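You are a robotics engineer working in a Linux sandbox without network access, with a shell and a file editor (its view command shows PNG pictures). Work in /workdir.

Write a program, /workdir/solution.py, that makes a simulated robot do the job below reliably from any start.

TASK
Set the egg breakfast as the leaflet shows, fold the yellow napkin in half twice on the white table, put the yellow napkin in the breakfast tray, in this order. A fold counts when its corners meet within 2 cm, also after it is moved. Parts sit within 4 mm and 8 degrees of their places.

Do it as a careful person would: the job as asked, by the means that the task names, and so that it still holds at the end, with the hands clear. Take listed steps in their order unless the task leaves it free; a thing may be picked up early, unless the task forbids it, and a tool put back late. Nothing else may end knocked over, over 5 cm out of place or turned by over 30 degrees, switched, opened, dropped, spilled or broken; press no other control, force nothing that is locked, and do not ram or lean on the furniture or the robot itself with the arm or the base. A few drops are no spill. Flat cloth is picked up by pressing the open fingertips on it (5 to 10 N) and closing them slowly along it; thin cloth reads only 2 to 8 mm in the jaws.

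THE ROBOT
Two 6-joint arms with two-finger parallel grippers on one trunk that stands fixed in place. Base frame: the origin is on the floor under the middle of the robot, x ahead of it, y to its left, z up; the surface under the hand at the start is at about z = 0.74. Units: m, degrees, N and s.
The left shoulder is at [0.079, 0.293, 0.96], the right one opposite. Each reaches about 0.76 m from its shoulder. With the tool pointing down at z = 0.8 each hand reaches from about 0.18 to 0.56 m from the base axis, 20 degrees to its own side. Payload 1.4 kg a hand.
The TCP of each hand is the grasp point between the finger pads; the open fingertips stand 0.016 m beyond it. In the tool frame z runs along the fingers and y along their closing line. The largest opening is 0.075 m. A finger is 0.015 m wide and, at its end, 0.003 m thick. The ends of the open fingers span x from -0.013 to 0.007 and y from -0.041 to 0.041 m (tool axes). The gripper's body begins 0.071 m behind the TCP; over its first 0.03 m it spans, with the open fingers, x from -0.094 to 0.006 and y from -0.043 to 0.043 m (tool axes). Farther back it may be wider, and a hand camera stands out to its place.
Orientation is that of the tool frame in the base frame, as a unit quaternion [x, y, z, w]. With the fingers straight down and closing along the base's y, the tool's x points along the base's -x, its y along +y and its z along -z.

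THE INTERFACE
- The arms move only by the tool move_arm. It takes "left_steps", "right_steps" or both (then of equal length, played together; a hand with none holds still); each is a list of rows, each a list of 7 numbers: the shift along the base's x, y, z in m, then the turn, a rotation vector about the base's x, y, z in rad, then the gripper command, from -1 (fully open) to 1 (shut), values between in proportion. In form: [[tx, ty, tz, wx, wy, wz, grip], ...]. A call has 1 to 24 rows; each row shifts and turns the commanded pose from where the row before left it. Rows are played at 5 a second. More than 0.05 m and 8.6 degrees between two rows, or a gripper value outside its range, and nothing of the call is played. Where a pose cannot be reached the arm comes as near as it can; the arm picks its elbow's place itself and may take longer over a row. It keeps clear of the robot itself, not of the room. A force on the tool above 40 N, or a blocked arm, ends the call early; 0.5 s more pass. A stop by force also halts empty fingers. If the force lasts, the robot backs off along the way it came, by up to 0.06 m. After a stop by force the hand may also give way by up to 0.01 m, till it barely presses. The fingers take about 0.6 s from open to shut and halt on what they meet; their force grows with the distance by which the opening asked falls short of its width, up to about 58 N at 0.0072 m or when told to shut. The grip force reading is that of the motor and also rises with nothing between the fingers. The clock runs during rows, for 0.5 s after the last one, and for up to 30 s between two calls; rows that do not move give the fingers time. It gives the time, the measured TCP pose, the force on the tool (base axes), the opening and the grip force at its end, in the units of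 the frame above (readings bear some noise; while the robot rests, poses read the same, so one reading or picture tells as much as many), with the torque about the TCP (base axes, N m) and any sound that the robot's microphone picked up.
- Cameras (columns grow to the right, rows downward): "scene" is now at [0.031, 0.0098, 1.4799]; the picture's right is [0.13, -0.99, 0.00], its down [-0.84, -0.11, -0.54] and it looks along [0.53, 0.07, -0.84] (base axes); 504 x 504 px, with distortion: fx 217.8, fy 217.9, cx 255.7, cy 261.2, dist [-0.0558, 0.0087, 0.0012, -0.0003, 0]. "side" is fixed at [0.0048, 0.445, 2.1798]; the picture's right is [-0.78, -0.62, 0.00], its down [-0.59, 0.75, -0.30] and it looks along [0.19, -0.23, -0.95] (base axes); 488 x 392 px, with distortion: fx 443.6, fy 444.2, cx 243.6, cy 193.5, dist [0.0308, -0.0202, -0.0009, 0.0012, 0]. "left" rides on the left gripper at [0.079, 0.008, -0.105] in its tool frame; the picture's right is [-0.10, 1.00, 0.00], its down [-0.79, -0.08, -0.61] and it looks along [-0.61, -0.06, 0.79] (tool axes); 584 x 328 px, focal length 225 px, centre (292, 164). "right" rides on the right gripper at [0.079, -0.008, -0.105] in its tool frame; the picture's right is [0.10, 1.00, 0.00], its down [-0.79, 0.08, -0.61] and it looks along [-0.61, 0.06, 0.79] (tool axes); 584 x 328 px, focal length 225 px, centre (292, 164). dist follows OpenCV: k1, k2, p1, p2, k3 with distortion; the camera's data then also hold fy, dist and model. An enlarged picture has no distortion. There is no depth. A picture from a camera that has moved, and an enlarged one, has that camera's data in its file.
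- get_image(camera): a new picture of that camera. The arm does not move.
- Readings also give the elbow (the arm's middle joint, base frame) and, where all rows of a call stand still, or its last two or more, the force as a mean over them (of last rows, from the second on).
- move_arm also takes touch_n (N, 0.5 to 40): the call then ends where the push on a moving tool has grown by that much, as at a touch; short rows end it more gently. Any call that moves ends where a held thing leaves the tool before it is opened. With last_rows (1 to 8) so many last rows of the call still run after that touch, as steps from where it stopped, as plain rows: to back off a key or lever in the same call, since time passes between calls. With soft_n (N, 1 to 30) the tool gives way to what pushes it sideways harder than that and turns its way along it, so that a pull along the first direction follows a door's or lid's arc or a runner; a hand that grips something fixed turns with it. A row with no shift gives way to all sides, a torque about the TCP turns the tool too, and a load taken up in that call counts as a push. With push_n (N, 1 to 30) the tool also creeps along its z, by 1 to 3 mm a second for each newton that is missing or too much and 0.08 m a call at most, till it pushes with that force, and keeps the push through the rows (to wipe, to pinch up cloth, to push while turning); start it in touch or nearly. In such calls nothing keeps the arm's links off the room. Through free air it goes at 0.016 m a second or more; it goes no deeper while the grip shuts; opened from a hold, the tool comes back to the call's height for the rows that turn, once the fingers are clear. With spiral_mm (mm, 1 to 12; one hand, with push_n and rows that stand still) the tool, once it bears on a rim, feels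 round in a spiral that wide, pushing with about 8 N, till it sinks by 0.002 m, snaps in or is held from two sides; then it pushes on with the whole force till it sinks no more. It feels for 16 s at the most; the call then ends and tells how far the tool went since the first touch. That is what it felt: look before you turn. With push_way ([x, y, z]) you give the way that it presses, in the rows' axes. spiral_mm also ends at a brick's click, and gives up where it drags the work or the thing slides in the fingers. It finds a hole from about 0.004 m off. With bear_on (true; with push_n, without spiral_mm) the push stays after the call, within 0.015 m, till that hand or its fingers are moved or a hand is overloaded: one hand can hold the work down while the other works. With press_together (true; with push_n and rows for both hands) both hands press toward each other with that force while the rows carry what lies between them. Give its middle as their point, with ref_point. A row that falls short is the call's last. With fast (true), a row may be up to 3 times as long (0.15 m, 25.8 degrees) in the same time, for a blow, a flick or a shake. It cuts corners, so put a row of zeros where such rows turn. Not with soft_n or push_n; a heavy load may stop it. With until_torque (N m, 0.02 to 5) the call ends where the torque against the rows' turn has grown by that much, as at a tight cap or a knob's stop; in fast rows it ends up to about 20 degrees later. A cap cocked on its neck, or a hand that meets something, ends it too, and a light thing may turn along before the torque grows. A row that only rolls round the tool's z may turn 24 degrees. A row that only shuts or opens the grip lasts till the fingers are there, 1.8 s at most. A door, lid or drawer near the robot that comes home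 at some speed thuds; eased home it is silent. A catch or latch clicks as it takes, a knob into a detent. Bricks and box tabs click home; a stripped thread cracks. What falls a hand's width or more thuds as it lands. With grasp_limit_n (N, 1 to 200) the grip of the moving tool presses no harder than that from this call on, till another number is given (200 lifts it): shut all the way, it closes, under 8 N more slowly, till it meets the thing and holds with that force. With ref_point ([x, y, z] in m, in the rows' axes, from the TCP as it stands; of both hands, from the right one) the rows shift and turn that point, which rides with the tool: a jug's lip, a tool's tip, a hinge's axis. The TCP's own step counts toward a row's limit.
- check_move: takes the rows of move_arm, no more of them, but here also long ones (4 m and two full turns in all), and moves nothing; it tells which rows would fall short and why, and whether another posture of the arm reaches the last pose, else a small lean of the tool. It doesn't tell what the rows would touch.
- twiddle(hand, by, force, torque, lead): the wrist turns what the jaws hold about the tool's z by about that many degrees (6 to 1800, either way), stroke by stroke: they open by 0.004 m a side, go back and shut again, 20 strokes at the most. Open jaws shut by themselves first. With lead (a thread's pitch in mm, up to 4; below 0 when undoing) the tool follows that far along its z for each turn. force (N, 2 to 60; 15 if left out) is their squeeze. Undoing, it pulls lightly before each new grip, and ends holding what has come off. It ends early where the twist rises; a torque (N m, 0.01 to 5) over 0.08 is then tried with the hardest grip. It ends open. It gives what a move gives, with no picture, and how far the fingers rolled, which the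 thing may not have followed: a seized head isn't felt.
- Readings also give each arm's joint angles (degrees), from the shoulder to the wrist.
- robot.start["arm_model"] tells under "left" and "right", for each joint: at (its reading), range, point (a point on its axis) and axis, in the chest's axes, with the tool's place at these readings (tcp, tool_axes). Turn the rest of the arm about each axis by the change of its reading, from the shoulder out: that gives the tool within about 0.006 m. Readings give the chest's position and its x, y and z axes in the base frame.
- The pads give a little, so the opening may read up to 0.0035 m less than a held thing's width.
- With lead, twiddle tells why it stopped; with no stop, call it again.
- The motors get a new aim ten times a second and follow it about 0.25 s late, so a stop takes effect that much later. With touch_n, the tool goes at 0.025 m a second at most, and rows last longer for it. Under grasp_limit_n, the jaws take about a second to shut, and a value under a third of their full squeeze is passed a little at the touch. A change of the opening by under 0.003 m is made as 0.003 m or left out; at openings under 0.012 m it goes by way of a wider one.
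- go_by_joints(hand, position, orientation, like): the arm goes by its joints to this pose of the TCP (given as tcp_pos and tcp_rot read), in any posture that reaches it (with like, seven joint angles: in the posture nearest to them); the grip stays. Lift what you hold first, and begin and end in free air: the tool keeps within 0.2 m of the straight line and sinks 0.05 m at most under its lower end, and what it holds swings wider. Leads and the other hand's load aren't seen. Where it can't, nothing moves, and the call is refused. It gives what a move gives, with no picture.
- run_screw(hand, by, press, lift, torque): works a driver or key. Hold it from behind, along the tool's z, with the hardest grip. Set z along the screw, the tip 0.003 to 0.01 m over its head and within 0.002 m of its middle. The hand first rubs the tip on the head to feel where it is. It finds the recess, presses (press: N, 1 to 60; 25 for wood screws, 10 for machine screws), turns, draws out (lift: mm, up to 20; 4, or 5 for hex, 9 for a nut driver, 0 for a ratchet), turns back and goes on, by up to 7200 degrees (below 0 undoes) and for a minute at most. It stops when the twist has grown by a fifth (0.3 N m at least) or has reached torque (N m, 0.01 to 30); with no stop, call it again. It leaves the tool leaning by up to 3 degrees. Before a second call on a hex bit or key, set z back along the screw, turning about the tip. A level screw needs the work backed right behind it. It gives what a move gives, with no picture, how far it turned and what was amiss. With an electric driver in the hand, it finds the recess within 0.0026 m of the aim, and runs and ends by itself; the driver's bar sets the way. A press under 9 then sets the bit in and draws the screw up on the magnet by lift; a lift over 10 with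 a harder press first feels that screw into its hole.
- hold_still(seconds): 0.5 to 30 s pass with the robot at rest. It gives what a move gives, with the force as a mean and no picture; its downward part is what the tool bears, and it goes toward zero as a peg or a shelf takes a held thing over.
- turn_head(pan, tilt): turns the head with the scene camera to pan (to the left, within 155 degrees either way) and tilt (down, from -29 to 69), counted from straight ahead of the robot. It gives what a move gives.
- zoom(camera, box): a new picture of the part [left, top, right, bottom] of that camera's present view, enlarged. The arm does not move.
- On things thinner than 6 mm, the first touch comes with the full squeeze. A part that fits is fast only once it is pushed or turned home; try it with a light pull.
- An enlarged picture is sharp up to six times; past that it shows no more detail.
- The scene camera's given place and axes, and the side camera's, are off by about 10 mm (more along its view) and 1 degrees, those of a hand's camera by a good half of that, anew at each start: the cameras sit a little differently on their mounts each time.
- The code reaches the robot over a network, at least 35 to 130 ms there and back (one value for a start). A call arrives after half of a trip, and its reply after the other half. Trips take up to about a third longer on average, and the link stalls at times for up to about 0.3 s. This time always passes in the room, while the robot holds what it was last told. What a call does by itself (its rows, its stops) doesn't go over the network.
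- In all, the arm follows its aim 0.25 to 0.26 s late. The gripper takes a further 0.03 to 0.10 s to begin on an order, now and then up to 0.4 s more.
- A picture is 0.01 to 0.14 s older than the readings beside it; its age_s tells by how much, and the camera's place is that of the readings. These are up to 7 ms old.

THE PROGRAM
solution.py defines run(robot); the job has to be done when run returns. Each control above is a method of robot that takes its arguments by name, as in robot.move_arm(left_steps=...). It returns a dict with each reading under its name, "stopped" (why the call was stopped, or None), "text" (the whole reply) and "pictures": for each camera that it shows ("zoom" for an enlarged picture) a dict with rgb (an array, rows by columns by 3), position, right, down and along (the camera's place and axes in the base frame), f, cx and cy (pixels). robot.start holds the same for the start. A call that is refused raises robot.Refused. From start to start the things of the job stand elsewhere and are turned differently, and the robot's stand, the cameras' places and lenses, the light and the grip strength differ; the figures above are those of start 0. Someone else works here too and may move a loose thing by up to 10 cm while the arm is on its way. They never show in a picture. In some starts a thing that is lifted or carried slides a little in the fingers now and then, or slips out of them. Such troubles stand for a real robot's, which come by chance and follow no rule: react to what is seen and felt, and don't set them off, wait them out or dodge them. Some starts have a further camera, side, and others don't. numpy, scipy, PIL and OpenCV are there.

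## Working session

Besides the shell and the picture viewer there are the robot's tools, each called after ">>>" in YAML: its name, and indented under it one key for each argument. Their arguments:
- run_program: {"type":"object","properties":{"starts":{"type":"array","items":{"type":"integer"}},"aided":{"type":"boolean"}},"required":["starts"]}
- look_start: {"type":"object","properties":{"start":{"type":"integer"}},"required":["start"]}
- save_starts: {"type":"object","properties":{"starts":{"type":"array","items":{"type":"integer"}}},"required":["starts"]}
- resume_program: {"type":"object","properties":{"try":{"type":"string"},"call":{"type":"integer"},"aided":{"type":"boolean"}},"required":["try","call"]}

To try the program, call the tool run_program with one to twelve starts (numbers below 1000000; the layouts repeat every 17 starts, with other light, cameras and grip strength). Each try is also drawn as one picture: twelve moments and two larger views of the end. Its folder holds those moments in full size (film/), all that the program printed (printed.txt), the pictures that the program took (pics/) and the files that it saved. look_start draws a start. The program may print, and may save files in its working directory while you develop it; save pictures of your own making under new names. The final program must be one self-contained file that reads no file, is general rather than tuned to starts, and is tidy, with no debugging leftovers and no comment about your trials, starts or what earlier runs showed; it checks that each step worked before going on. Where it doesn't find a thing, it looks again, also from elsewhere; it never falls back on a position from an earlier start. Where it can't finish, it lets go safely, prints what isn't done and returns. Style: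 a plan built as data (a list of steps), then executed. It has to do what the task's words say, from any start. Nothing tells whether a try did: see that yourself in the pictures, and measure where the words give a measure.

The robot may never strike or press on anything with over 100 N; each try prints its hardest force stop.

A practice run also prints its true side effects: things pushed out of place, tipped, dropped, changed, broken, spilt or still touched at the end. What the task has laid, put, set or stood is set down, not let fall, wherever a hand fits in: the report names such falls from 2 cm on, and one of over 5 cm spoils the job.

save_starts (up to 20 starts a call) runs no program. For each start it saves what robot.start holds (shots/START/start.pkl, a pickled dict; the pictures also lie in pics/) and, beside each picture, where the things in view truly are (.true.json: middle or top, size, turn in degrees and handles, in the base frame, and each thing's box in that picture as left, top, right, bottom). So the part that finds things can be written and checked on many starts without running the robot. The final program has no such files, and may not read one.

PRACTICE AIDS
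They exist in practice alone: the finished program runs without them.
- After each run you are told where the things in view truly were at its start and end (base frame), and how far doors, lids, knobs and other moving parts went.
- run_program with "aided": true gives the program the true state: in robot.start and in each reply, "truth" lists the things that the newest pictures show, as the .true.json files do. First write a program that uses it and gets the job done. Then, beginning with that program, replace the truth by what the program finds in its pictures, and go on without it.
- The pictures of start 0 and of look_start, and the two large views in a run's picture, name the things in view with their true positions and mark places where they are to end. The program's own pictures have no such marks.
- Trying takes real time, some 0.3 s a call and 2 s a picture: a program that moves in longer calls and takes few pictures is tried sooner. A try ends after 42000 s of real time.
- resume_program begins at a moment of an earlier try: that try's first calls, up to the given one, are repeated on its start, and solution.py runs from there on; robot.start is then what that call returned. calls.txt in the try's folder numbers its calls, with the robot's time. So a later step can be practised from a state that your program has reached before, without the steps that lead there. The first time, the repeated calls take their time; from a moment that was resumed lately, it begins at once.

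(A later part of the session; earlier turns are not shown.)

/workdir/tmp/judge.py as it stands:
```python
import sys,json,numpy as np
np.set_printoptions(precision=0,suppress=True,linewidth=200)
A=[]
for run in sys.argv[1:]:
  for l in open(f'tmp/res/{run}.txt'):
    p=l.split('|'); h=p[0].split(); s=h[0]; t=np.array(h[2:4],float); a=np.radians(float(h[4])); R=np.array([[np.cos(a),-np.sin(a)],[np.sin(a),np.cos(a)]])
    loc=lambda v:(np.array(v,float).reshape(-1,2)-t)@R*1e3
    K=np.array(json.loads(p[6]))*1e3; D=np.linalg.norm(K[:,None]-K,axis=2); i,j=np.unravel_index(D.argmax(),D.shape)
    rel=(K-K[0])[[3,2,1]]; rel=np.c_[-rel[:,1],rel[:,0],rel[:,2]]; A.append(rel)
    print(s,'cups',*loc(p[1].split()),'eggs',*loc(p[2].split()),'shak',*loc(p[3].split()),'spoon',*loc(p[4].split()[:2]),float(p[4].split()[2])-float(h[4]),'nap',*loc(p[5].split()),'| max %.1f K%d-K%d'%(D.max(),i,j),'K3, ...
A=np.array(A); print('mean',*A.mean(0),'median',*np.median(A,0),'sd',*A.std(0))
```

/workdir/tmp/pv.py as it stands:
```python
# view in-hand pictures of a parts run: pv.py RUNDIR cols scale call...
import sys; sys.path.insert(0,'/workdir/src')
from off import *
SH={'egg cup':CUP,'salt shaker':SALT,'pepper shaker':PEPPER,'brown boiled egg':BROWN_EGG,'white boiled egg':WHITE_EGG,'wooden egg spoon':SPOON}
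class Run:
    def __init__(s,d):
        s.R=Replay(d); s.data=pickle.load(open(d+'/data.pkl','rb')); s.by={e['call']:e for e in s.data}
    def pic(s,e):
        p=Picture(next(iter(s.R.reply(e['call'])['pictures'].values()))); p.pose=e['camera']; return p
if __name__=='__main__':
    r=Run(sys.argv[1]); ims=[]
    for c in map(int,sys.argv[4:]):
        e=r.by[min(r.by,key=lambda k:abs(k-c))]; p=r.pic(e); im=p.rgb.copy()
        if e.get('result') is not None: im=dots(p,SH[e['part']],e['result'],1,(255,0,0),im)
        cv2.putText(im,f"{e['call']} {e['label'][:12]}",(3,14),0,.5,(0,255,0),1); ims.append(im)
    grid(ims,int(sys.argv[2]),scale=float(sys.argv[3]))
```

```bash
cd /workdir; python3 tmp/judge.py 042; cat tmp/u1.py; python3 tmp/u1.py 042; ls -la --time-style=full-iso runs/042_start*/printed.txt runs/043_start*/printed.txt | awk '{print $7, $9}'
```

```text
344 cups [ 83. 136.] [-85. 134.] eggs [-85. 134.] [ 83. 136.] shak [-28. 133.] [ 26. 134.] spoon [-1. 80.] 0.0 nap [-21. -72.] | max 12.9 K0-K1 K3,K2,K1: [-2.  2.  5.] [-5.  0.  5.] [-11.   3.   6.]
345 cups [-84. 133.] [ 83. 134.] eggs [-84. 133.] [ 83. 134.] shak [-27. 133.] [ 27. 133.] spoon [ 0. 79.] 0.0 nap [ -6. -67.] | max 25.1 K2-K3 K3,K2,K1: [14. -9.  1.] [-8.  3.  3.] [-4.  1.  7.]
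346 cups [-84. 133.] [ 84. 135.] eggs [-84. 133.] [ 84. 134.] shak [-27. 133.] [ 27. 133.] spoon [-2. 79.] 1.0 nap [ -1. -49.] | max 13.1 K0-K1 K3,K2,K1: [ 8. -1.  2.] [9. 2. 5.] [11.  5.  5.]
347 cups [-84. 133.] [ 84. 134.] eggs [-84. 133.] [ 84. 133.] shak [-27. 133.] [ 27. 133.] spoon [ 1. 79.] 0.0 nap [ -0. -61.] | max 21.4 K1-K3 K3,K2,K1: [14.  8.  4.] [10.  9.  4.] [-7. 11.  1.]
348 cups [-84. 134.] [ 84. 134.] eggs [-84. 134.] [ 84. 134.] shak [-26. 133.] [ 28. 133.] spoon [ 1. 79.] 1.0 nap [  0. -58.] | max 13.2 K0-K1 K3,K2,K1: [4. 1. 1.] [9. 4. 1.] [12.  5.  2.]
349 cups [ 84. 133.] [-84. 134.] eggs [-84. 134.] [ 85. 133.] shak [-26. 133.] [ 28. 133.] spoon [ 2. 79.] 0.0 nap [  8. -47.] | max 16.9 K0-K3 K3,K2,K1: [16.  5.  2.] [ 9. 10.  1.] [ 4. 12.  2.]
350 cups [ 83. 134.] [-85. 133.] eggs [-85. 134.] [ 83. 135.] shak [-28. 134.] [ 27. 135.] spoon [-0. 79.] 0.0 nap [  4. -65.] | max 17.8 K1-K2 K3,K2,K1: [7. 2. 1.] [ 11. -10.   1.] [-1.  3.  3.]
351 cups [-86. 133.] [ 82. 134.] eggs [-86. 133.] [ 82. 134.] shak [-28. 133.] [ 26. 133.] spoon [ 0. 79.] 0.0 nap [-10. -68.] | max 15.0 K0-K2 K3,K2,K1: [  1. -10.  -1.] [  1. -15.   0.] [  5. -10.   2.]
352 cups [ 84. 135.] [-84. 133.] eggs [-84. 133.] [ 84. 135.] shak [-27. 133.] [ 27. 134.] spoon [ 2. 78.] 1.0 nap [ -2. -60.] | max 8.3 K0-K1 K3,K2,K1: [5. 2. 1.] [ 3. -4.  1.] [ 8. -1.  2.]
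353 cups [ 84. 135.] [-83. 134.] eggs [-83. 134.] [ 84. 135.] shak [-28. 134.] [ 26. 135.] spoon [-2. 79.] 0.0 nap [ -1. -69.] | max 19.2 K1-K3 K3,K2,K1: [17. -3.  0.] [15.  8.  1.] [ 9. 13.  7.]
354 cups [ 84. 134.] [-83. 134.] eggs [-83. 134.] [ 84. 134.] shak [-27. 134.] [ 27. 134.] spoon [-0. 79.] 0.0 nap [  3. -53.] | max 22.4 K0-K2 K3,K2,K1: [-2.  6.  3.] [ 2. 22.  4.] [ 8. 18.  6.]
355 cups [-84. 134.] [ 83. 135.] eggs [-84. 134.] [ 83. 135.] shak [-27. 133.] [ 27. 134.] spoon [ 1. 79.] 0.0 nap [ -6. -60.] | max 22.7 K0-K2 K3,K2,K1: [2. 4. 5.] [17. -1. 15.] [-0.  8. 16.]
mean [7. 1. 2.] [6. 2. 3.] [3. 6. 5.] median [6. 2. 2.] [9. 2. 2.] [4. 5. 4.] sd [7. 5. 2.] [7. 9. 4.] [7. 7. 4.]
# shortfalls seen in the hand pictures of an unaided run, from fold 1 on
import sys,re; sys.path.insert(0,'tmp'); sys.path.insert(0,'src')
from pv import *
run=sys.argv[1]
for d in sorted(glob.glob(f'runs/{run}_start*')):
    F=sorted(glob.glob(d+'/pics/*.png')); names=[f.split('/')[-1][:-4] for f in F]; kinds=''.join(n.split('_')[1][0] for n in names)
    k=[m.end() for m in re.finditer('lrlrz',kinds)][-1]; out=[]; stage=0
    for f,n in zip(F[k:],names[k:]):
        if 'zoom' in n: out.append('|'); continue
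        p=load(f); al=p.pose[:3,2]
        try:
            blue=p.channels.reshape(-1,3); w=blue[blue[:,1]<=np.percentile(blue[:,1],30)+.1]; w=np.median(w[w[:,0]>=np.median(w[:,0])],0)
            tool=p.pose[:3,:3]@np.array([[-.1,1,0],[-.79,-.08,-.61],[-.61,-.06,.79]])[:,2]
            if tool[2]>-.9: out.append('.'); continue
            o=Outline(p,w,.002); C=o.points; g=p.onto(np.array([292.,140]),TABLE)
            best=[]
            for inward in (unit([1,-1,0]),unit([1,1,0])):
                try:
                    t=o.corner(g,[rot(t*DEG*Z)@-inward for t in (45,-45)],.09); best.append((norm(t-g),inward[1]>0,[round(x[0]*1e3) for x in o.shortfalls(t,inward)]))
                except Trouble: pass
            b=min(best); out.append(('R' if b[1] else 'L')+str(b[2]).replace(' ',''))
        except Exception as e: out.append('?')
    print(d[-3:],' '.join(out))
344 L[7,5] L[7,5] L[7,3] L[7,3] L[9,2] L[5,4] L[6,1] L[6,1] R[0,0] R[0,0] | | . . . | . . | R[0,0] R[0,0] | | . L[4,0] L[0,0] | |
345 L[1,0] L[0,0] R[3,14] R[2,14] R[4,16] R[0,2] | | . | . . | R[12,5] R[13,1] R[14,3] R[2,2] | | . L[12,8] L[14,7] L[15,6] L[2,6] | |
346 L[0,0] L[0,0] R[6,13] R[6,3] R[7,2] R[3,2] R[3,2] R[2,1] | | . | . . | R[0,7] R[0,6] R[0,6] R[0,1] | | . . L[2,9] L[1,10] | |
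347 L[10,0] L[9,0] L[8,0] L[6,0] L[5,0] L[2,0] R[0,0] R[5,21] R[6,17] R[2,17] R[3,14] R[5,5] R[5,5] R[5,2] | | . . | . . | R[0,0] R[0,0] | | . . L[11,0] L[11,0] | |
348 L[4,0] L[2,2] R[0,0] R[0,0] | | . . | . . | R[10,16] R[8,15] R[8,14] R[8,2] | | . L[12,15] L[13,14] L[13,14] L[11,10] L[12,8] L[2,9] | |
349 L[4,2] L[4,3] R[0,4] R[0,2] | | . | . . | R[1,4] R[3,2] | | . L[8,8] L[8,9] | |
350 L[1,1] L[1,1] R[28,15] R[5,11] | | . | . . | R[0,0] R[0,0] | | . L[2,0] ? | |
351 L[5,1] L[6,0] R[5,12] R[2,11] R[1,15] R[2,0] | | . | . . | R[1,1] R[0,1] | | . . L[6,4] L[3,6] | |
352 L[5,0] L[3,2] R[3,0] R[6,0] | | . | . . | R[0,1] R[0,0] | | . L[2,6] L[3,6] | |
353 L[1,1] L[0,2] R[0,12] R[0,9] R[0,8] R[1,4] | | . | . . | R[5,3] R[4,3] | | . L[9,11] L[10,11] | |
354 L[8,0] L[6,2] R[8,0] R[8,0] | | . | . . | R[4,9] R[8,7] R[9,9] R[2,9] | | . L[23,33] L[17,31] | |
355 L[9,1] L[6,3] L[4,4] L[3,4] R[0,11] R[0,10] R[0,11] R[3,3] | | . | . . | R[0,15] R[0,15] R[0,16] R[0,8] R[0,6] R[1,0] | | . L[5,7] L[7,0] | |
23:23:32.216243167 runs/042_start344/printed.txt
23:24:03.913245158 runs/042_start345/printed.txt
23:23:32.434465349 runs/042_start346/printed.txt
23:23:30.392194512 runs/042_start347/printed.txt
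23:24:05.911653518 runs/042_start348/printed.txt
23:23:31.737027537 runs/042_start349/printed.txt
23:24:06.128241644 runs/042_start350/printed.txt
23:23:32.088557191 runs/042_start351/printed.txt
23:24:05.722293973 runs/042_start352/printed.txt
23:24:04.294065290 runs/042_start353/printed.txt
23:23:31.845791527 runs/042_start354/printed.txt
23:24:04.769852045 runs/042_start355/printed.txt
01:41:13.723872152 runs/043_start356/printed.txt
02:18:56.339770540 runs/043_start357/printed.txt
01:35:22.917639067 runs/043_start358/printed.txt
02:18:10.549610550 runs/043_start359/printed.txt
01:34:53.891889210 runs/043_start360/printed.txt
01:56:11.934046682 runs/043_start361/printed.txt
01:38:14.427880204 runs/043_start362/printed.txt
01:40:59.499872790 runs/043_start363/printed.txt
01:56:09.427831927 runs/043_start364/printed.txt
01:45:59.955341192 runs/043_start365/printed.txt
01:26:43.732516615 runs/043_start366/printed.txt
01:01:10.556618221 runs/043_start367/printed.txt
```

```bash
cd /workdir; nproc; for r in 030 031 032 033 034 035 036 037 038 039 040 041 042 043; do n=$(ls -d runs/${r}_start* 2>/dev/null | wc -l); a=$(find runs/${r}_start* -type f -printf '%T@\n' | sort -n | head -1); b=$(find runs/${r}_start* -type f -printf '%T@\n' | sort -n | tail -1); t=$(for d in runs/${r}_start*; do tail -1 $d/calls.txt; done | head -1); echo $r n=$n $(python3 -c "print(round(($b-$a)/60,1))") "$t"; done 2>&1 | cut -c1-200; sed -n 283,356p src/p9c_folder.py
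```

```text
2
030 n=12 29976548.7 214 366.9 s get_image
031 n=12 29976624.5 198 347.0 s zoom
032 n=12 29976694.1 236 413.5 s zoom
033 n=12 29976771.3 312 541.5 s zoom
034 n=12 29976993.7 311 519.0 s zoom
035 n=12 29977143.7 317 527.1 s zoom
036 n=12 29977264.5 176 294.0 s zoom
037 n=12 29977352.3 313 493.5 s zoom
038 n=12 29977461.4 439 1074.9 s zoom
039 n=12 29977591.3 320 500.1 s zoom
040 n=12 29977767.2 178 269.7 s zoom
041 n=12 29977868.0 317 483.7 s zoom
042 n=12 29977884.1 398 712.9 s zoom
043 n=12 29978058.9 199 292.3 s zoom
                    return corners + corner - corners[2]
        raise Trouble('the napkin cannot be gripped')

    # ---- the first fold

    def fold_once(self):
        """Hangs the napkin from its near corners, lays its free half out towards the robot, and brings the held half back on it."""
        corner, other = self.take(self.bring, SHEET)[2:]
        other = self.corner(None, other, (-X, -Y), 0.08)
        along, hold = unit(corner - other), flat(fingertips(self.left.pose) - corner)
        insets, tail = {self.left: -hold @ along}, hold @ np.cross(along, Z)
        self.raise_hem(other, insets[self.left])
        insets[self.right] = self.straddle(other)
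        Drape(self, insets, tail).fold()
        corners = self.strip()
        left, ahead = map(unit, sides(corners))
        Corner(self, corners[2], unit(ahead - left)).tidy()
        Corner(self, corners[3], unit(ahead + left)).tidy()

    def raise_hem(self, corner, inset):
        """Lifts the left hand until the near hem rises steeply from its other corner."""
        arm, start = self.left, fingertips(self.left.pose)
        way = corner + (max(self.width, self.length) - inset) * self.SAIL - start
        self.hands.glide([{arm: (start + [across, across, up] * way, slanted(-48, 27 + 28 * up), (15, 20, 25))}
                          for across, up in ((0.06, 0.25), (0.4, 0.7), (1, 1))], 0.09, rest=2)
        self.insist(arm)

    def straddle(self, corner):
        """Grips the rising hem with the right hand, and returns about how far from its corner."""
        arm, opening, wish = self.right, 0.07, slanted(heading(self.SAIL) / DEG + 3, 36, 0)
        for up in np.array([42, 58, 74]) * MM:
            self.cell.park(arm)
            corner = self.corner(None, corner, (level(-140 * DEG),), 0.06)
            point = corner + np.array([8.2, 29.5, 33]) * MM + (up - 45 * MM) * self.SAIL + 13 * MM * wish[:, 2]
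            T = self.hands.posture(arm, point, wish, (10, 10, 8), [-0.05 * wish[:, 2]], opening=opening)
            before = shifted(T, -0.05 * T[:3, 2])
            with suppress(Trouble):
                self.cell.travel({arm: before}, {arm: opening})
                self.body.settle({arm: before}, 1.5 * MM, 2)
                self.body.move({arm: arm.line(T, 0.05)}, rest=1, free=False)
                self.body.play({arm: [arm.aim] * 6}, {arm: [0.05, 0.03, 0.015, 0]}, grasp_limit_n=200)
                if self.holds(arm):
                    return up - 5 * MM
                self.body.grip(arm, opening, 2)
                self.body.move({arm: arm.line(before, 0.06)}, free=False)
        raise Trouble("the napkin's second corner cannot be gripped")

    # ---- the second fold

    def fold_again(self):
        """Turns the strip's left end over, swinging it away from the robot on its way down, and lays it on the right end."""
        arm, spot = self.left, on_table(self.strip()[3] + 0.045 * X + 0.03 * Y, STRIP.thickness)

        def wish(ahead, turned):
            return rot((36 + 109 * turned) * DEG * ahead) @ slanted(-45, 0), (15, 20, 25)

        touched, q = self.hands.probe(arm, spot, *wish(X, 1))
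        corner, other = self.take(self.strip, STRIP)[2:]
        other = self.corner(None, other, (-X, -Y), 0.06)
        along, start = unit(corner - other), on_table(fingertips(arm.pose))
        ahead = np.cross(along, Z)
        hold = (start - corner) @ ahead * ahead - (start - corner) @ along * along
        span = norm(other + hold - start)
        self.belief.feel(arm, touched, Z, spot[2], q)

        def key(back, height, turned, on=0.0):
            return {arm: (other + hold + (back - 7 * MM) * along + height * Z + on * ahead, *wish(ahead, turned))}

        other = other + 2 * MM * ahead - 5 * MM * along
        self.hands.glide([key(0.97 * span, 0.04, 0.1), key(0.78 * span, 0.112, 0.3, 0.01), key(0.48 * span, 0.168, 0.55, 0.02),
                          key(0.089, 0.149, 0.68, 0.034), key(0.052, 0.11, 0.8, 0.04), key(0.032, 0.09, 0.9, 0.023),
                          key(0.02, 0.074, 0.95, 0.011)], 0.085, rest=1)
        self.insist(arm)
        other = self.corner(arm, other, (-ahead, -along), 0.045, 3 * MM)
```

```bash
cd /workdir; for d in runs/042_start*; do echo $d $(tail -1 $d/calls.txt | cut -c1-100) $(ls $d/pics/*.png | wc -l); done; sed -n 1,200p src/p7_cell.py
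```

```text
runs/042_start344 398 712.9 s zoom 132
runs/042_start345 372 700.0 s zoom 129
runs/042_start346 444 821.2 s zoom 156
runs/042_start347 393 707.8 s zoom 132
runs/042_start348 412 779.9 s zoom 141
runs/042_start349 331 595.8 s zoom 121
runs/042_start350 395 697.0 s zoom 147
runs/042_start351 409 743.7 s zoom 143
runs/042_start352 344 634.4 s zoom 125
runs/042_start353 374 718.9 s zoom 132
runs/042_start354 369 676.9 s zoom 129
runs/042_start355 379 706.9 s zoom 135

# ---------------------------------------------------------------- the work cell

SAFE = TABLE + 0.14


class Thing:
    """A shape at a pose."""

    def __init__(self, shape, T):
        self.shape, self.pose = shape, T

    @property
    def middle(self):
        return apply(self.pose, self.shape.middle)

    @property
    def surface(self):
        return apply(self.pose, self.shape.surface)

    def distance(self, points):
        return self.shape.distance(apply(inv(self.pose), points))


class Cell:
    """The robot together with what it knows of itself and of the tray."""
    VIEWS = [(0, 10, 0, 0.42), (35, 10, -15, 0.38), (-30, 25, 10, 0.34), (15, 18, 0, 0.33), (-15, 10, 5, 0.38), (0, 10, 0, 0.4)]

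    def __init__(self, robot):
        self.body = Body(robot)
        self.belief = Belief(self.body)
        self.backdrop, self.whites = Thing(Backdrop(), None), {}
        self.things = [self.backdrop]
        self.near, self.left = 0.0, 1.0

    def clearance(self, arm, T, opening, without=(), touching=False, loaded=True, litter=0.0):
        """How far an arm with its tool at T stays from the tray, the things, and the table with `litter` that high on it.

        With `loaded`, what the hand holds counts too.  With `touching`, the fingers may touch the table and the tray's floor.
        """
        centres, radii = arm.spheres(T, opening)
        if arm.load and loaded:
            points = apply(T, arm.load.surface[::2])
            centres, radii = np.vstack([points, centres]), np.r_[np.zeros(len(points)), radii]
        wall, floor = TRAY.distances(apply(inv(self.belief.tray), centres))
        floor = np.minimum(floor, outside(centres, [self.near, -2, 0], [2, self.left, TABLE + litter]))
        if touching:
            floor[-2 * len(arm.FINGER):] = 1
        gaps = [wall, floor] + [thing.distance(centres) for thing in self.things
                                if thing.pose is not None and thing not in without]
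        return float((np.min(gaps, axis=0) - radii).min())

    def apart(self, poses, opening=OPEN):
        """How far the arms stay from each other; one with no pose given stays where it is."""
        (a, ra), (b, rb) = (arm.spheres(poses[arm] if arm in poses else arm.target, opening) for arm in self.body.arms)
        return float((np.linalg.norm(a[:, None] - b, axis=2) - ra[:, None] - rb).min())

    def travel(self, targets, openings=None, speed=0.18):
        """Swings tools to their targets, as high as it takes to pass all else."""
        paths = {}
        for arm, T in targets.items():
            if arm.margin(T) < 0:
                raise Trouble(f'the {arm.side} arm cannot reach there')

            def room(P):
                return min(self.clearance(arm, P, OPEN), arm.guard(P), self.apart({arm: P}))

            wanted = min(30 * MM, room(arm.target) - MM, room(T) - MM)
            options = [arm.sweep(T, speed, rise * DEG) for rise in (0, 6, 13, 22, 35)]
            paths[arm] = max(options, key=lambda path: min(wanted, *map(room, path)))
        return self.body.move(paths, openings and {arm: [opening] for arm, opening in openings.items()}, rest=1)

    def park(self, *arms):
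        """Swings arms to the sides, out of the scene camera's view of the table."""
        rests = {arm: np.radians([72 * arm.sign, 14, 82, 80, 0, 0]) for arm in arms}
        away = {arm: arm.forward(q) for arm, q in rests.items() if np.abs(arm.q - q).max() > 10 * DEG}
        if away:
            self.travel(away, speed=0.22)

    def find_tray(self):
        """Finds the tray anywhere on the table, with the head turned if need be."""
        belief = self.belief
        self.park(*self.body.arms)
        for pan in (None, 0, -25, 25):
            if pan is not None:
                self.body.turn_head(pan, 57)
            whole = belief.look(None, box(0.22, 0.72, -0.6, 0.45))
            self.whites['scene'], guess = whole.white(), tray_guess(whole)
            if guess is None:
                continue
            picture = self.tray_picture(guess)
            guess = Fit(TRAY, [picture], guess, spread(10 * MM, np.array([0.5, 0.5, 4]) * DEG), 12 * MM).pose
            both = [Fit(TRAY, [picture], guess @ pose(rotation=rot(turn * Z)), spread(2 * MM, DEG), 3 * MM)
                    for turn in (0, np.pi)]
            seen = max(both, key=lambda fit: fit.support).pose
            belief.put_tray(pose(picture.onto(picture.project(seen[:3, 3]), TABLE), seen[:3, :3]), 20 * MM)
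            if belief.see_tray(None, [picture], 8 * MM, search=True, least=0.5, hint=seen):
                self.backdrop.pose = pose(belief.tray[:3, 3] + (TRAY.HALF[1] + 5 * MM) * X)
                return
        raise Trouble('the breakfast tray is not to be seen')

    def tray_picture(self, T):
        return self.belief.look(None, apply(T, box(-0.145, 0.145, -0.2, 0.2, 0, 0.02)))

    def tray_view(self, arm, turn, tilt, lean, distance):
        """A reachable pose, clear of the table, from which the hand's camera has the tray in view."""
        centre = self.belief.tray[:3, 3]
        outward = unit((centre - arm.base) * [1, 1, 0])
        R = pointing(heading(outward) + turn * DEG, tilt * DEG, lean * DEG)
        position = centre - R @ (arm.mount[:3, 3] + distance * unit([-0.35, 0, 1]))
        position[2] = max(position[2], SAFE)
        for back in np.arange(0, 0.4, 0.02):
            T = pose(position - back * outward, R)
            if arm.margin(T) > 4 * DEG:
                return T
        return None

    def calibrate(self, arm):
        """Learns the errors of an arm and of its camera from three good views of the tray."""
        belief, good = self.belief, 0
        for view in self.VIEWS:
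            T = self.tray_view(arm, *view)
            if T is None or good == 3:
                continue
            self.travel({arm: T})
            picture = belief.look(arm)
            self.whites.setdefault(arm.side, picture.white())
            belief.see_fingers(arm, picture)
            if not good and belief.see_tray(arm, [picture], 40 * MM, search=True, least=0.5):
                picture.pose = belief.camera(arm, belief.x)
            good += belief.see_tray(arm, [picture], 15 * MM, search=True, least=0.5) is not None
        self.park(arm)
        if not good:
            raise Trouble(f"the {arm.side} hand's camera cannot make out the tray")
        return good
```

```bash
cd /workdir; tail -22 runs/042_start354/calls.txt | cut -c1-120; ls runs/042_start354/pics/*.png | tail -6; cat tmp/um.py | head -30; cat tmp/fakec.py | head -120; cat build.sh
```

```text
348 625.0 s move_arm
349 625.9 s move_arm
350 628.9 s move_arm
351 631.4 s move_arm
352 636.0 s move_arm
353 639.8 s move_arm
354 643.0 s move_arm
355 647.1 s move_arm
356 650.5 s move_arm
357 651.7 s move_arm
358 654.3 s move_arm
359 658.9 s move_arm
360 662.2 s move_arm
361 662.3 s get_image
362 665.3 s move_arm
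363 667.5 s move_arm
364 669.9 s move_arm
365 669.9 s get_image
366 673.5 s move_arm
367 676.6 s move_arm
368 676.7 s zoom
369 676.9 s zoom
runs/042_start354/pics/382_zoom.png
runs/042_start354/pics/391_left.png
runs/042_start354/pics/408_left.png
runs/042_start354/pics/412_left.png
runs/042_start354/pics/415_zoom.png
runs/042_start354/pics/416_zoom.png
# um.py cols scale run:start:picprefix ...   (montage of raw pictures)
import sys,glob,cv2,numpy as np
cols,scale=int(sys.argv[1]),float(sys.argv[2]); ims=[]
for a in sys.argv[3:]:
    r,s,c=a.split(':'); f=sorted(glob.glob(f'runs/{r}_start{s}/pics/*.png'))
    f=f[int(c)] if c.startswith('-') else [x for x in f if x.split('/')[-1].startswith(c)][0]
    im=cv2.imread(f); k=min(328/im.shape[0],584/im.shape[1]); im=cv2.resize(im,None,fx=k,fy=k,interpolation=cv2.INTER_AREA)
    o=np.zeros((328,584,3),np.uint8); o[:im.shape[0],:im.shape[1]]=im[:328,:584]; cv2.putText(o,s+':'+f.split('/')[-1][:-4],(3,14),0,.5,(255,0,255),1); ims.append(o)
while len(ims)%cols: ims.append(ims[0]*0)
M=np.vstack([np.hstack(ims[i:i+cols]) for i in range(0,len(ims),cols)]); cv2.imwrite('tmp/m.png',cv2.resize(M,None,fx=scale,fy=scale,interpolation=cv2.INTER_AREA))
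# dry run of the cloth code: ideal kinematics, a rigid napkin
import sys,os,re
src=open('tmp/fakep.py').read().replace("src/x_parts.py').read());","src/x_parts.py').read()); exec(open('src/x_spy.py').read()); exec(open('src/x_tidy.py').read());")
exec(src[:src.index('for i in map(int')])
WIDTH[0]=.002
def find_tray(s):
    s.belief.put_tray(true_pose(s.body.robot.truth['breakfast tray'][0])); s.backdrop.pose=pose(s.belief.tray[:3,3]+.177*X); s.whites['scene']=np.zeros(3)
Cell.find_tray=find_tray; Cell.calibrate=lambda *a:3
def setK(s,K): s.body.robot.truth['yellow napkin'][0]['own_corners']=np.array(K).tolist()
class O: picture=None
Folder.survey=lambda s,h=0,yaw=0:(s.cell.park(*s.body.arms),(O,s.Q.copy()))[1]
Folder.corner=lambda s,arm,near,*a:s.Q[3] if near[2]<1 and norm(s.Q[3]-near)<.05 and sys._getframe(2).f_code.co_name in('fold_once','straddle') else near
jut=Folder.jutting
def jutting(s,near,along,bite):
    try: jut(s,near,along,bite)
    except Trouble as e:
        if 'seen' not in str(e): raise
    return s.Q[2].copy()
def outline(*a): raise Trouble('not seen')
Folder.jutting=jutting; Folder.outline=outline; Folder.check_tray=lambda s:None
def table_edge(p,w,start,way,along): top=ROBOT[0].truth['white table'][0]['top']; return top[1]+.708 if way[1] else .35-top[0]
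ROBOT=[0]; init=Folder.__init__
def __init__(s,c): init(s,c); s.Q=on_table(corners(c.body.robot)); s.hands.F=s; ROBOT[0]=c.body.robot
Folder.__init__=__init__
Hands.touch=lambda s,arm,T,n,o,*a:(s.body.move({arm:arm.line(against(T,arm.opening,n,o))}),leading(arm.pose,arm.opening,n))[1]
Belief.feel=lambda *a:None
st=Hands.stroke
def stroke(s,arm,keys,force):
    opening=len(keys)==7 and norm(s.F.Q[1]-s.F.Q[2])<.3; r=st(s,arm,keys,force); Q=s.F.Q; P=np.array([fingertips(T) for T in through({arm:keys},.03)[arm]]); p=fingertips(keys[0])
    w=swerve(complex_of(p-Q.mean(0)),complex_of(P.T))*(norm(Q[1]-Q[2])>.3)+(sum(rotvec(b@inv(a))[2] for a,b in zip(keys,keys[1:])) if opening else 0)
    s.F.Q=(Q-p)@rot(w*Z).T+P[-1]; setK(s,s.F.Q); return r
Hands.stroke=stroke
rel=Drape.release
def release(s):
    rel(s); a,b=(s.corners[k] for k in s.arms); s.folder.Q=np.array([b+.175*s.ahead,a+.175*s.ahead,a,b])
Drape.release=release
pk=Folder.packet
def packet(s):
    Q=s.Q
    if norm(Q[2]-Q[3])>.3: s.Q=np.array([(Q[0]+Q[1])/2,(Q[2]+Q[3])/2,Q[3],Q[0]])
    return pk(s)
Folder.packet=packet
Corner.look=lambda s,*a:None
def shortfalls(s):
    s.n=getattr(s,'n',0)+1; ws=[rot(a*DEG*Z)@s.inward for a in (45,-45)]
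    return [(l,s.tip+.007*ws[1-k],ws[k]) for k,l in enumerate((.015*(s.n<3),.012*(s.n<5)))]
Corner.shortfalls=shortfalls
Thing0=Thing
for i in map(int,sys.argv[2:]):
    t=time.time(); f=Fake(i); os.chdir('tmp'); run(f); os.chdir('..'); L=open('tmp/log.txt').read().split('\n')
    print('==',i,round(time.time()-t),'s'); print('\n'.join(l[:200] for l in L if not re.search(r'\]     [a-zA-Z]|survey|corner|calib|sight|felt',l) or os.environ.get('ALL')))
#!/bin/bash
cd /workdir
if [ -z "$1" ]; then cat src/p[0-9]*.py > solution.py; else cat src/p[0-9]*.py src/dev.py "$@" > solution.py; fi
python3 - <<'P'
import ast,collections
t=ast.parse(open('solution.py').read()); n=collections.Counter()
for s in t.body:
    if isinstance(s,(ast.FunctionDef,ast.ClassDef)): n[s.name]+=1
    elif isinstance(s,ast.Assign):
        for x in s.targets:
            for y in ast.walk(x):
                if isinstance(y,ast.Name) and isinstance(y.ctx,ast.Store): n[y.id]+=1
print('duplicates:',[k for k,v in n.items() if v>1])
P
wc -l solution.py
```

```bash
cd /workdir; python3 tmp/um.py 2 1.0 042:354:391 042:354:408 042:354:412 042:354:415; cat src/e30.py; cat tmp/fakep.py; time python3 tmp/fakec.py src/e30.py 13 14 | cut -c1-200 | tail -60
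```

```text
@recorded
def run(robot):
    c,F,shots=start_cloth(robot); watch_tidy(robot,c,F); cloth(robot,c,F,shots)
# dry run of the parts code: ideal kinematics, blank pictures, fits return their prior
import sys,os
exec(open('src/off.py').read()); exec(open('src/dev.py').read()); exec(open('src/x_parts.py').read()); exec(open(sys.argv[1]).read())
class Fake:
    class Refused(Exception): pass
    def __init__(s,i):
        s.start=pickle.load(open(f'shots/{i}/start.pkl','rb')); tr=json.load(open(f'shots/{i}/pics/000_scene.true.json')); s.start['truth']=tr if isinstance(tr,list) else tr['things']
        s.T={a:pose(s.start[a+'_tcp_pos'],Rotation.from_quat(s.start[a+'_tcp_rot']).as_matrix()) for a in ('left','right')}; s.t=0; s.gap={'left':.075,'right':.075}
        s.mount={a:inv(s.T[a])@Picture.placed(s.start['pictures'][a]) for a in s.T}
    def move_arm(s,left_steps=(),right_steps=(),**k):
        r=dict(stopped=None,text='')
        for a,rows in (('left',left_steps),('right',right_steps)):
            assert len(rows)<=24
            for w in rows:
                assert norm(w[:3])<=.05 and norm(w[3:6])<=8.6*DEG
                s.T[a]=nudge(np.array(w[:6]),s.T[a][:3,3])@s.T[a]; g=(1-w[6])/2*.075; s.gap[a]=max(g,WIDTH[0])
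            r.update({a+'_tcp_pos':s.T[a][:3,3],a+'_tcp_rot':Rotation.from_matrix(s.T[a][:3,:3]).as_quat(),a+'_finger_gap':s.gap[a],a+'_wrist_force':[0,0,0],a+'_gripper_force':0})
        s.t+=.2*max(len(left_steps),len(right_steps))+.5; r['t']=s.t
        return r
    def get_image(s,camera):
        d=dict(s.start['pictures'][camera])
        if camera in s.T: C=s.T[camera]@s.mount[camera]; d.update(position=C[:3,3],right=C[:3,0],down=C[:3,1],along=C[:3,2])
        return dict(pictures={camera:d})
    def zoom(s,camera,box):
        d=s.get_image(camera)['pictures'][camera]; k=d['rgb'].shape[1]/(box[2]-box[0]); d.update(f=d['f']*k,cx=(d['cx']-box[0])*k,cy=(d['cy']-box[1])*k); return dict(pictures={'zoom':d})
WIDTH=[0]
Fit0=Fit
class Fit(Fit0):
    def __init__(s,shape,pictures,T,cov,within,pivot=None,x=np.zeros(6)):
        Fit0.__init__(s,shape,pictures,T,cov,within,pivot,x); s.x=np.zeros(6); s.pose=T; s.support=.8*(T[2,2]>.9 or shape is TRAY or isinstance(shape,(Fingers,Sunk,Laden)) or 1>0)+.1*T[2,2]; s.count=100; s.strain=0; s.covariance=np.linalg.inv(np.linalg.inv(cov)+np.linalg.inv(spread(.001,.01)))
def find_tray(s):
    s.belief.put_tray(true_pose(s.body.robot.truth['breakfast tray'][0])); s.backdrop.pose=pose(s.belief.tray[:3,3]+.177*X); s.white=np.zeros(3)
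Cell.find_tray=find_tray
def search(s,p):
    used=[]
    for q in s.parts:
        t=[x for x in s.body.robot.truth[q.name] if x not in used][0]; used.append(t)
        if q.pose is None: q.pose=true_part(t,q.shape); q.doubt=None
    return True
Setter.search=search
op=Setter.opening
def opening(s,part): WIDTH[0]=part.shape.width-.001; return op(s,part)
Setter.opening=opening
Arm.give=lambda s,q,p:np.zeros(6)
Arm.learn=lambda s,b:None
Arm.FRICTION=Arm.FRICTION*1e-3; Arm.BACKLASH=Arm.BACKLASH*0
for i in map(int,sys.argv[2:]):
    f=Fake(i); os.chdir('tmp'); run(f); os.chdir('..'); print(i,open('tmp/log.txt').read()[-int(os.environ.get('N',300)):])
[43 t=78 r=9] hem err [20, -51] [68, -51]
[45 t=79 r=9] hem err [20, -51] [68, -51]
[56 t=93 r=14] hem err [20, -51] [68, -51]
[58 t=95 r=14] hem err [20, -51] [68, -51]
[69 t=109 r=17] hem err [20, -51] [68, -51]
[71 t=111 r=17] hem err [20, -51] [68, -51]
[91 t=133 r=19] TIDY left span 28 K2 u [-16] v [-52] z [0] max 0
[95 t=141 r=19]   short [15, 12] K2 u [-16] v [-52] z [0] max 0
[96 t=145 r=19]   short [15, 12] K2 u [-16] v [-52] z [0] max 0
[99 t=147 r=19]   pressed 0 gap 43.0 off 0 z 1 K2 u [-16] v [-52] z [0] max 0
[101 t=149 r=19]   squeezed gap 25.0 K2 u [-16] v [-52] z [0] max 0
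[102 t=151 r=19]   short [0, 12] K2 u [-16] v [-52] z [0] max 0
[103 t=155 r=19]   short [0, 12] K2 u [-16] v [-52] z [0] max 0
[106 t=158 r=19]   pressed 1 gap 40.0 off 0 z 1 K2 u [-16] v [-52] z [0] max 0
[108 t=159 r=19]   squeezed gap 25.0 K2 u [-16] v [-52] z [0] max 0
[109 t=161 r=19]   short [0, 0] K2 u [-16] v [-52] z [0] max 0
[109 t=161 r=19] TIDIED K2 u [-16] v [-52] z [0] max 0
[109 t=161 r=19] TIDY left span 28 K u [] v [] z [] max 0
[113 t=170 r=19]   short [15, 12] K u [] v [] z [] max 0
[114 t=172 r=20]   short [15, 12] K u [] v [] z [] max 0
[117 t=174 r=20]   pressed 0 gap 43.0 off 0 z 1 K u [] v [] z [] max 0
[119 t=176 r=20]   squeezed gap 25.0 K u [] v [] z [] max 0
[120 t=178 r=20]   short [0, 12] K u [] v [] z [] max 0
[121 t=182 r=20]   short [0, 12] K u [] v [] z [] max 0
[124 t=185 r=20]   pressed 1 gap 40.0 off 0 z 1 K u [] v [] z [] max 0
[126 t=186 r=20]   squeezed gap 25.0 K u [] v [] z [] max 0
[127 t=188 r=20]   short [0, 0] K u [] v [] z [] max 0
[127 t=188 r=20] TIDIED K u [] v [] z [] max 0
[140 t=218 r=22] stroke [411, 401] [0, 49] did [0, 49] 
[142 t=220 r=22] jutting 353 over 28 moved [0, 0] true [[552, -308, 0], [527, 40, 0], [353, 28, 0], [377, -320, 0]]
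[146 t=228 r=22] grip True hold [-26, 20, -8] 
[148 t=228 r=22] rehearsed [0. 0. 1.] [0. 0. 0.]
[163 t=249 r=24] TIDY left span 28 K3 u [0] v [0] z [0] max 0
[167 t=259 r=24]   short [15, 12] K3 u [0] v [0] z [0] max 0
[168 t=261 r=25]   short [15, 12] K3 u [0] v [0] z [0] max 0
[171 t=263 r=25]   pressed 0 gap 43.0 off 0 z 1 K3 u [0] v [0] z [0] max 0
[173 t=265 r=25]   squeezed gap 25.0 K3 u [0] v [0] z [0] max 0
[174 t=267 r=25]   short [0, 12] K3 u [0] v [0] z [0] max 0
[175 t=271 r=25]   short [0, 12] K3 u [0] v [0] z [0] max 0
[178 t=274 r=25]   pressed 1 gap 40.0 off 0 z 1 K3 u [0] v [0] z [0] max 0
[180 t=275 r=25]   squeezed gap 25.0 K3 u [0] v [0] z [0] max 0
[181 t=277 r=25]   short [0, 0] K3 u [0] v [0] z [0] max 0
[181 t=277 r=25] TIDIED K3 u [0] v [0] z [0] max 0
[190 t=301 r=26] stroke [422, 200] [32, 227] did [32, 227] 
[197 t=315 r=26] stroke [454, 428] [0, 15] did [0, 15] 
[199 t=316 r=26] jutting 425 over 36 moved [0, 0] true [[530, -188, 0], [589, -23, 0], [425, 36, 0], [366, -129, 0]]
[203 t=325 r=26] grip True hold [-12, 28, -8] 
[219 t=346 r=28] TIDY left span 28 K u [] v [] z [] max 0
[224 t=357 r=29]   short [15, 12] K u [] v [] z [] max 0
[225 t=359 r=30]   short [15, 12] K u [] v [] z [] max 0
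[228 t=361 r=30]   pressed 0 gap 43.0 off 0 z 8 K u [] v [] z [] max 0
[230 t=363 r=30]   squeezed gap 25.0 K u [] v [] z [] max 0
[231 t=365 r=30]   short [0, 12] K u [] v [] z [] max 0
[232 t=369 r=31]   short [0, 12] K u [] v [] z [] max 0
[235 t=372 r=31]   pressed 1 gap 40.0 off 0 z 8 K u [] v [] z [] max 0
[237 t=373 r=31]   squeezed gap 25.0 K u [] v [] z [] max 0
[238 t=375 r=31]   short [0, 0] K u [] v [] z [] max 0
[238 t=375 r=31] TIDIED K u [] v [] z [] max 0
[239 t=375 r=31] bed [[349, -8, -6], [511, -73, -6], [576, 89, -6], [414, 154, -6]]

real	1m0.355s
user	1m0.105s
sys	0m0.264s
```

View /workdir/tmp/m.png

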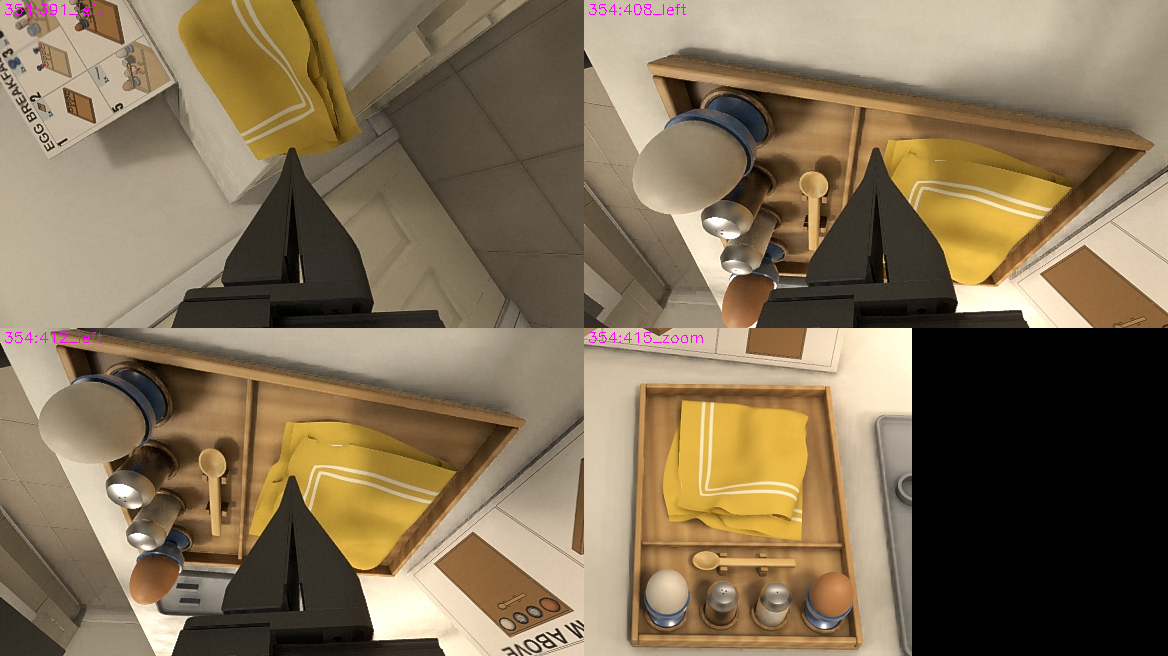

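```bash
cd /workdir; grep -n "def start_cloth" -A22 src/*.py | head -60; sed -n '/^class Arm/,/^class Body/p' src/p4_robot.py | grep -n "def spheres" -B2 -A22; grep -n "FINGER\b\|HAND\b" src/p4_robot.py; sed -n '/^class Part/,/^class /p' src/p8_parts.py | head -50; sed -n '/^class Tray/,/^class /p' src/p3_shapes.py | head -40
```

```text
src/x_spy.py:76:def start_cloth(robot):
src/x_spy.py-77-    c=Cell(robot); F=Folder(c); L,R=c.body.arms; c.park(L,R); c.find_tray(); shots=watch(robot,c,F)
src/x_spy.py-78-    for a in (R,L): robot.say('calib',c.calibrate(a))
src/x_spy.py-79-    return c,F,shots
src/x_spy.py-80-def cloth(robot,c,F,shots):
src/x_spy.py-81-    F.free(); virtual(c); F.find_edges(); F.fold_once(); c.park(*c.body.arms); shots('FOLD 1'); F.fold_again(); c.park(*c.body.arms); shots('FOLD 2'); F.put_in_tray()
src/x_spy.py-82-    try: F.check_tray()
src/x_spy.py-83-    finally: shots('IN tray'); robot.say('bed',I(apply(inv(c.belief.tray),corners(robot))-TRAY.BED))
43-        return self.links(q)[-1]
44-
45:    def spheres(self, T, opening):
46-        """Centres and radii of spheres that make up the arm with its tool at T, the fingers last."""
47-        elbow, knuckle, wrist, motor, _ = self.links(self.inverse(T))
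48-        shares = np.linspace(0, 1, 7)[:, None]
49-        crook = elbow + 0.3 * rot(0.5 * unit(np.cross(knuckle - elbow, elbow - self.base))) @ (knuckle - elbow)
50-        links = np.vstack([self.base + shares * (elbow - self.base), crook + shares * (knuckle - crook), wrist, motor])
51-        radii = np.array([60, 45, 40, 40, 40, 48, 55, 52, 46, 40, 40, 40, 42, 44, 42, 44]) * MM
52-        hand = np.vstack([self.SHELL * [1, -self.sign, 1, 1]] +
53-                         [(self.FINGER + [0, opening / 2, 0, 0]) * [1, side, 1, 1] for side in (-1, 1)])
54-        return np.vstack([links, apply(T, hand[:, :3])]), np.r_[radii, hand[:, 3]]
55-
56-    def guard(self, T):
57-        """How far the arm stays from the room that the robot keeps free round its deck, mast and shoulder."""
58-        centres, radii = self.spheres(self.forward(self.joints(T)), OPEN)
59-        radii[[13, 17]] += 10 * MM
60-        radii[-2 * len(self.FINGER):] += 12 * MM
61-        centres, radii = centres[9:], radii[9:]
62-        deck = outside(centres, [-1, -0.427, 0.788], [0.16, 0.427, 0.848])
63-        mast = np.hypot(centres[:, 0] + 0.038, centres[:, 1]) - 0.02
64-        shoulder = np.linalg.norm(np.maximum(centres - self.base, [-1, -1, 0]), axis=1) - 0.056
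65-        return float((np.min([deck, mast, shoulder], axis=0) - radii).min())
66-
67-    def inverse(self, T):
10:    UPPER, FORE, WRIST, HAND = 0.264, np.array([0.245, 0, 0.06]), 0.074, np.array([0.044, 0, 0.1664])
17:    FINGER = MM * np.array([[5, 1.5, 14, 2], [-3, 1.5, 14, 2], [4, 3, 3, 3.5], [-12, 3, 4, 3.5], [2, 4, -10, 5],
47:        return elbow, knuckle, wrist, wrist + 0.065 * hand[:, 2], pose(wrist + R @ self.HAND, R)
60:                         [(self.FINGER + [0, opening / 2, 0, 0]) * [1, side, 1, 1] for side in (-1, 1)])
67:        radii[-2 * len(self.FINGER):] += 12 * MM
76:        wrist = apply(T, -self.HAND) - self.base
class Part(Thing):
    """A thing to be set, with the grip force that it bears, its seat and, if it rests on one, another part.

    It is `placed` while it rests in the seat, and `sits` if it does so properly.  `home` is a flat spot that it has left.
    """

    def __init__(self, name, shape, squeeze, seat, base=None):
        super().__init__(shape, None)
        self.name, self.squeeze, self.seat, self.base = name, squeeze, seat, base
        self.doubt, self.home, self.placed, self.sits, self.mistakes = None, None, False, False, []


class Route:
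class Tray:
    """The breakfast tray: y runs towards its row of rings, and z from its underside."""
    HALF, HEIGHT, FLOOR, WALL = np.array([120, 172]) * MM, 22 * MM, 6 * MM, 8 * MM
    RING_Y, RING_TOP, RING_WALL, ROUND, SEAM = 133.8 * MM, 12 * MM, 4 * MM, 2 * MM, 6.6 * MM
    RINGS = [(-84 * MM, 19.7 * MM), (-27 * MM, 16.7 * MM), (27 * MM, 16.7 * MM), (84 * MM, 19.7 * MM)]
    FITTINGS = np.array([[0, 50, 0, 112, 56, 14], [19, 68, 0, 25, 90, 21], [0, 110, 0, 108, 158, 12]]) * MM
    BLOCKS = np.array([[-111, 111, 49.5, 54.3], [17.6, 26, 68, 89], [-26, -17.6, 68, 89]]) * MM
    BED = np.array([0, -57, 6]) * MM

    def distances(self, points):
        """How far points lie from the tray's walls and fittings, and over its floor."""
        folded = np.c_[np.abs(points[:, 0]), points[:, 1:]]
        out = (np.abs(points[:, :2]) - self.HALF).max(1)
        wall = np.hypot(np.maximum(np.abs(out + self.WALL / 2) - self.WALL / 2, 0), np.maximum(points[:, 2] - self.HEIGHT, 0))
        fittings = outside(folded[:, None], self.FITTINGS[:, :3], self.FITTINGS[:, 3:]).min(1)
        return np.minimum(wall, fittings), np.where(out < 0, points[:, 2] - self.FLOOR, 1)

    def edges(self, eye, f):
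        (w, l), outline = self.HALF, []
        for side in rectangle(-w, w, -l, l, 0, 6 * MM):
            out = unit(np.cross(side[0, 3:], Z))
            beyond = (eye - side[0, :3]) @ out
            if beyond < 0:
                grazed = unit((eye[2] - self.HEIGHT) * out - beyond * Z)
                side[:, :3] += self.HEIGHT * Z + self.ROUND * (grazed - out - Z)
            outline.append(side[1:-1])
        tops, feet = [], rectangle(-w + self.WALL, w - self.WALL, -l + self.WALL, l - self.WALL, self.SEAM, 3 * MM)
        for x, radius in self.RINGS:
            centre = np.array([x, self.RING_Y, self.RING_TOP])
            tops += [circle(centre, radius + self.RING_WALL, 40), backwards(circle(centre, radius, 36))]
        for x0, x1, y0, y1 in self.BLOCKS:
            feet += map(backwards, rectangle(x0, x1, y0, y1, self.SEAM, 3 * MM))
        feet = np.vstack(feet)
        feet = feet[(np.cross(Z, unit(feet[:, 3:])) * unit(eye - feet[:, :3])).sum(1) > 0.2]
        inner = np.vstack(tops + [feet])
        rays = eye - inner[:, :3]
        at_rim = inner[:, :3] + rays * (self.HEIGHT - inner[:, 2:3]) / rays[:, 2:]
        in_sight = (np.abs(at_rim[:, :2]) < self.HALF - self.WALL - MM).all(1)
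        resolved = f * self.RING_WALL * rays[:, 2] / (rays ** 2).sum(1) > 2.2
        return [(np.vstack(outline), wood_edge), (inner[in_sight & resolved], lit_edge)]
```

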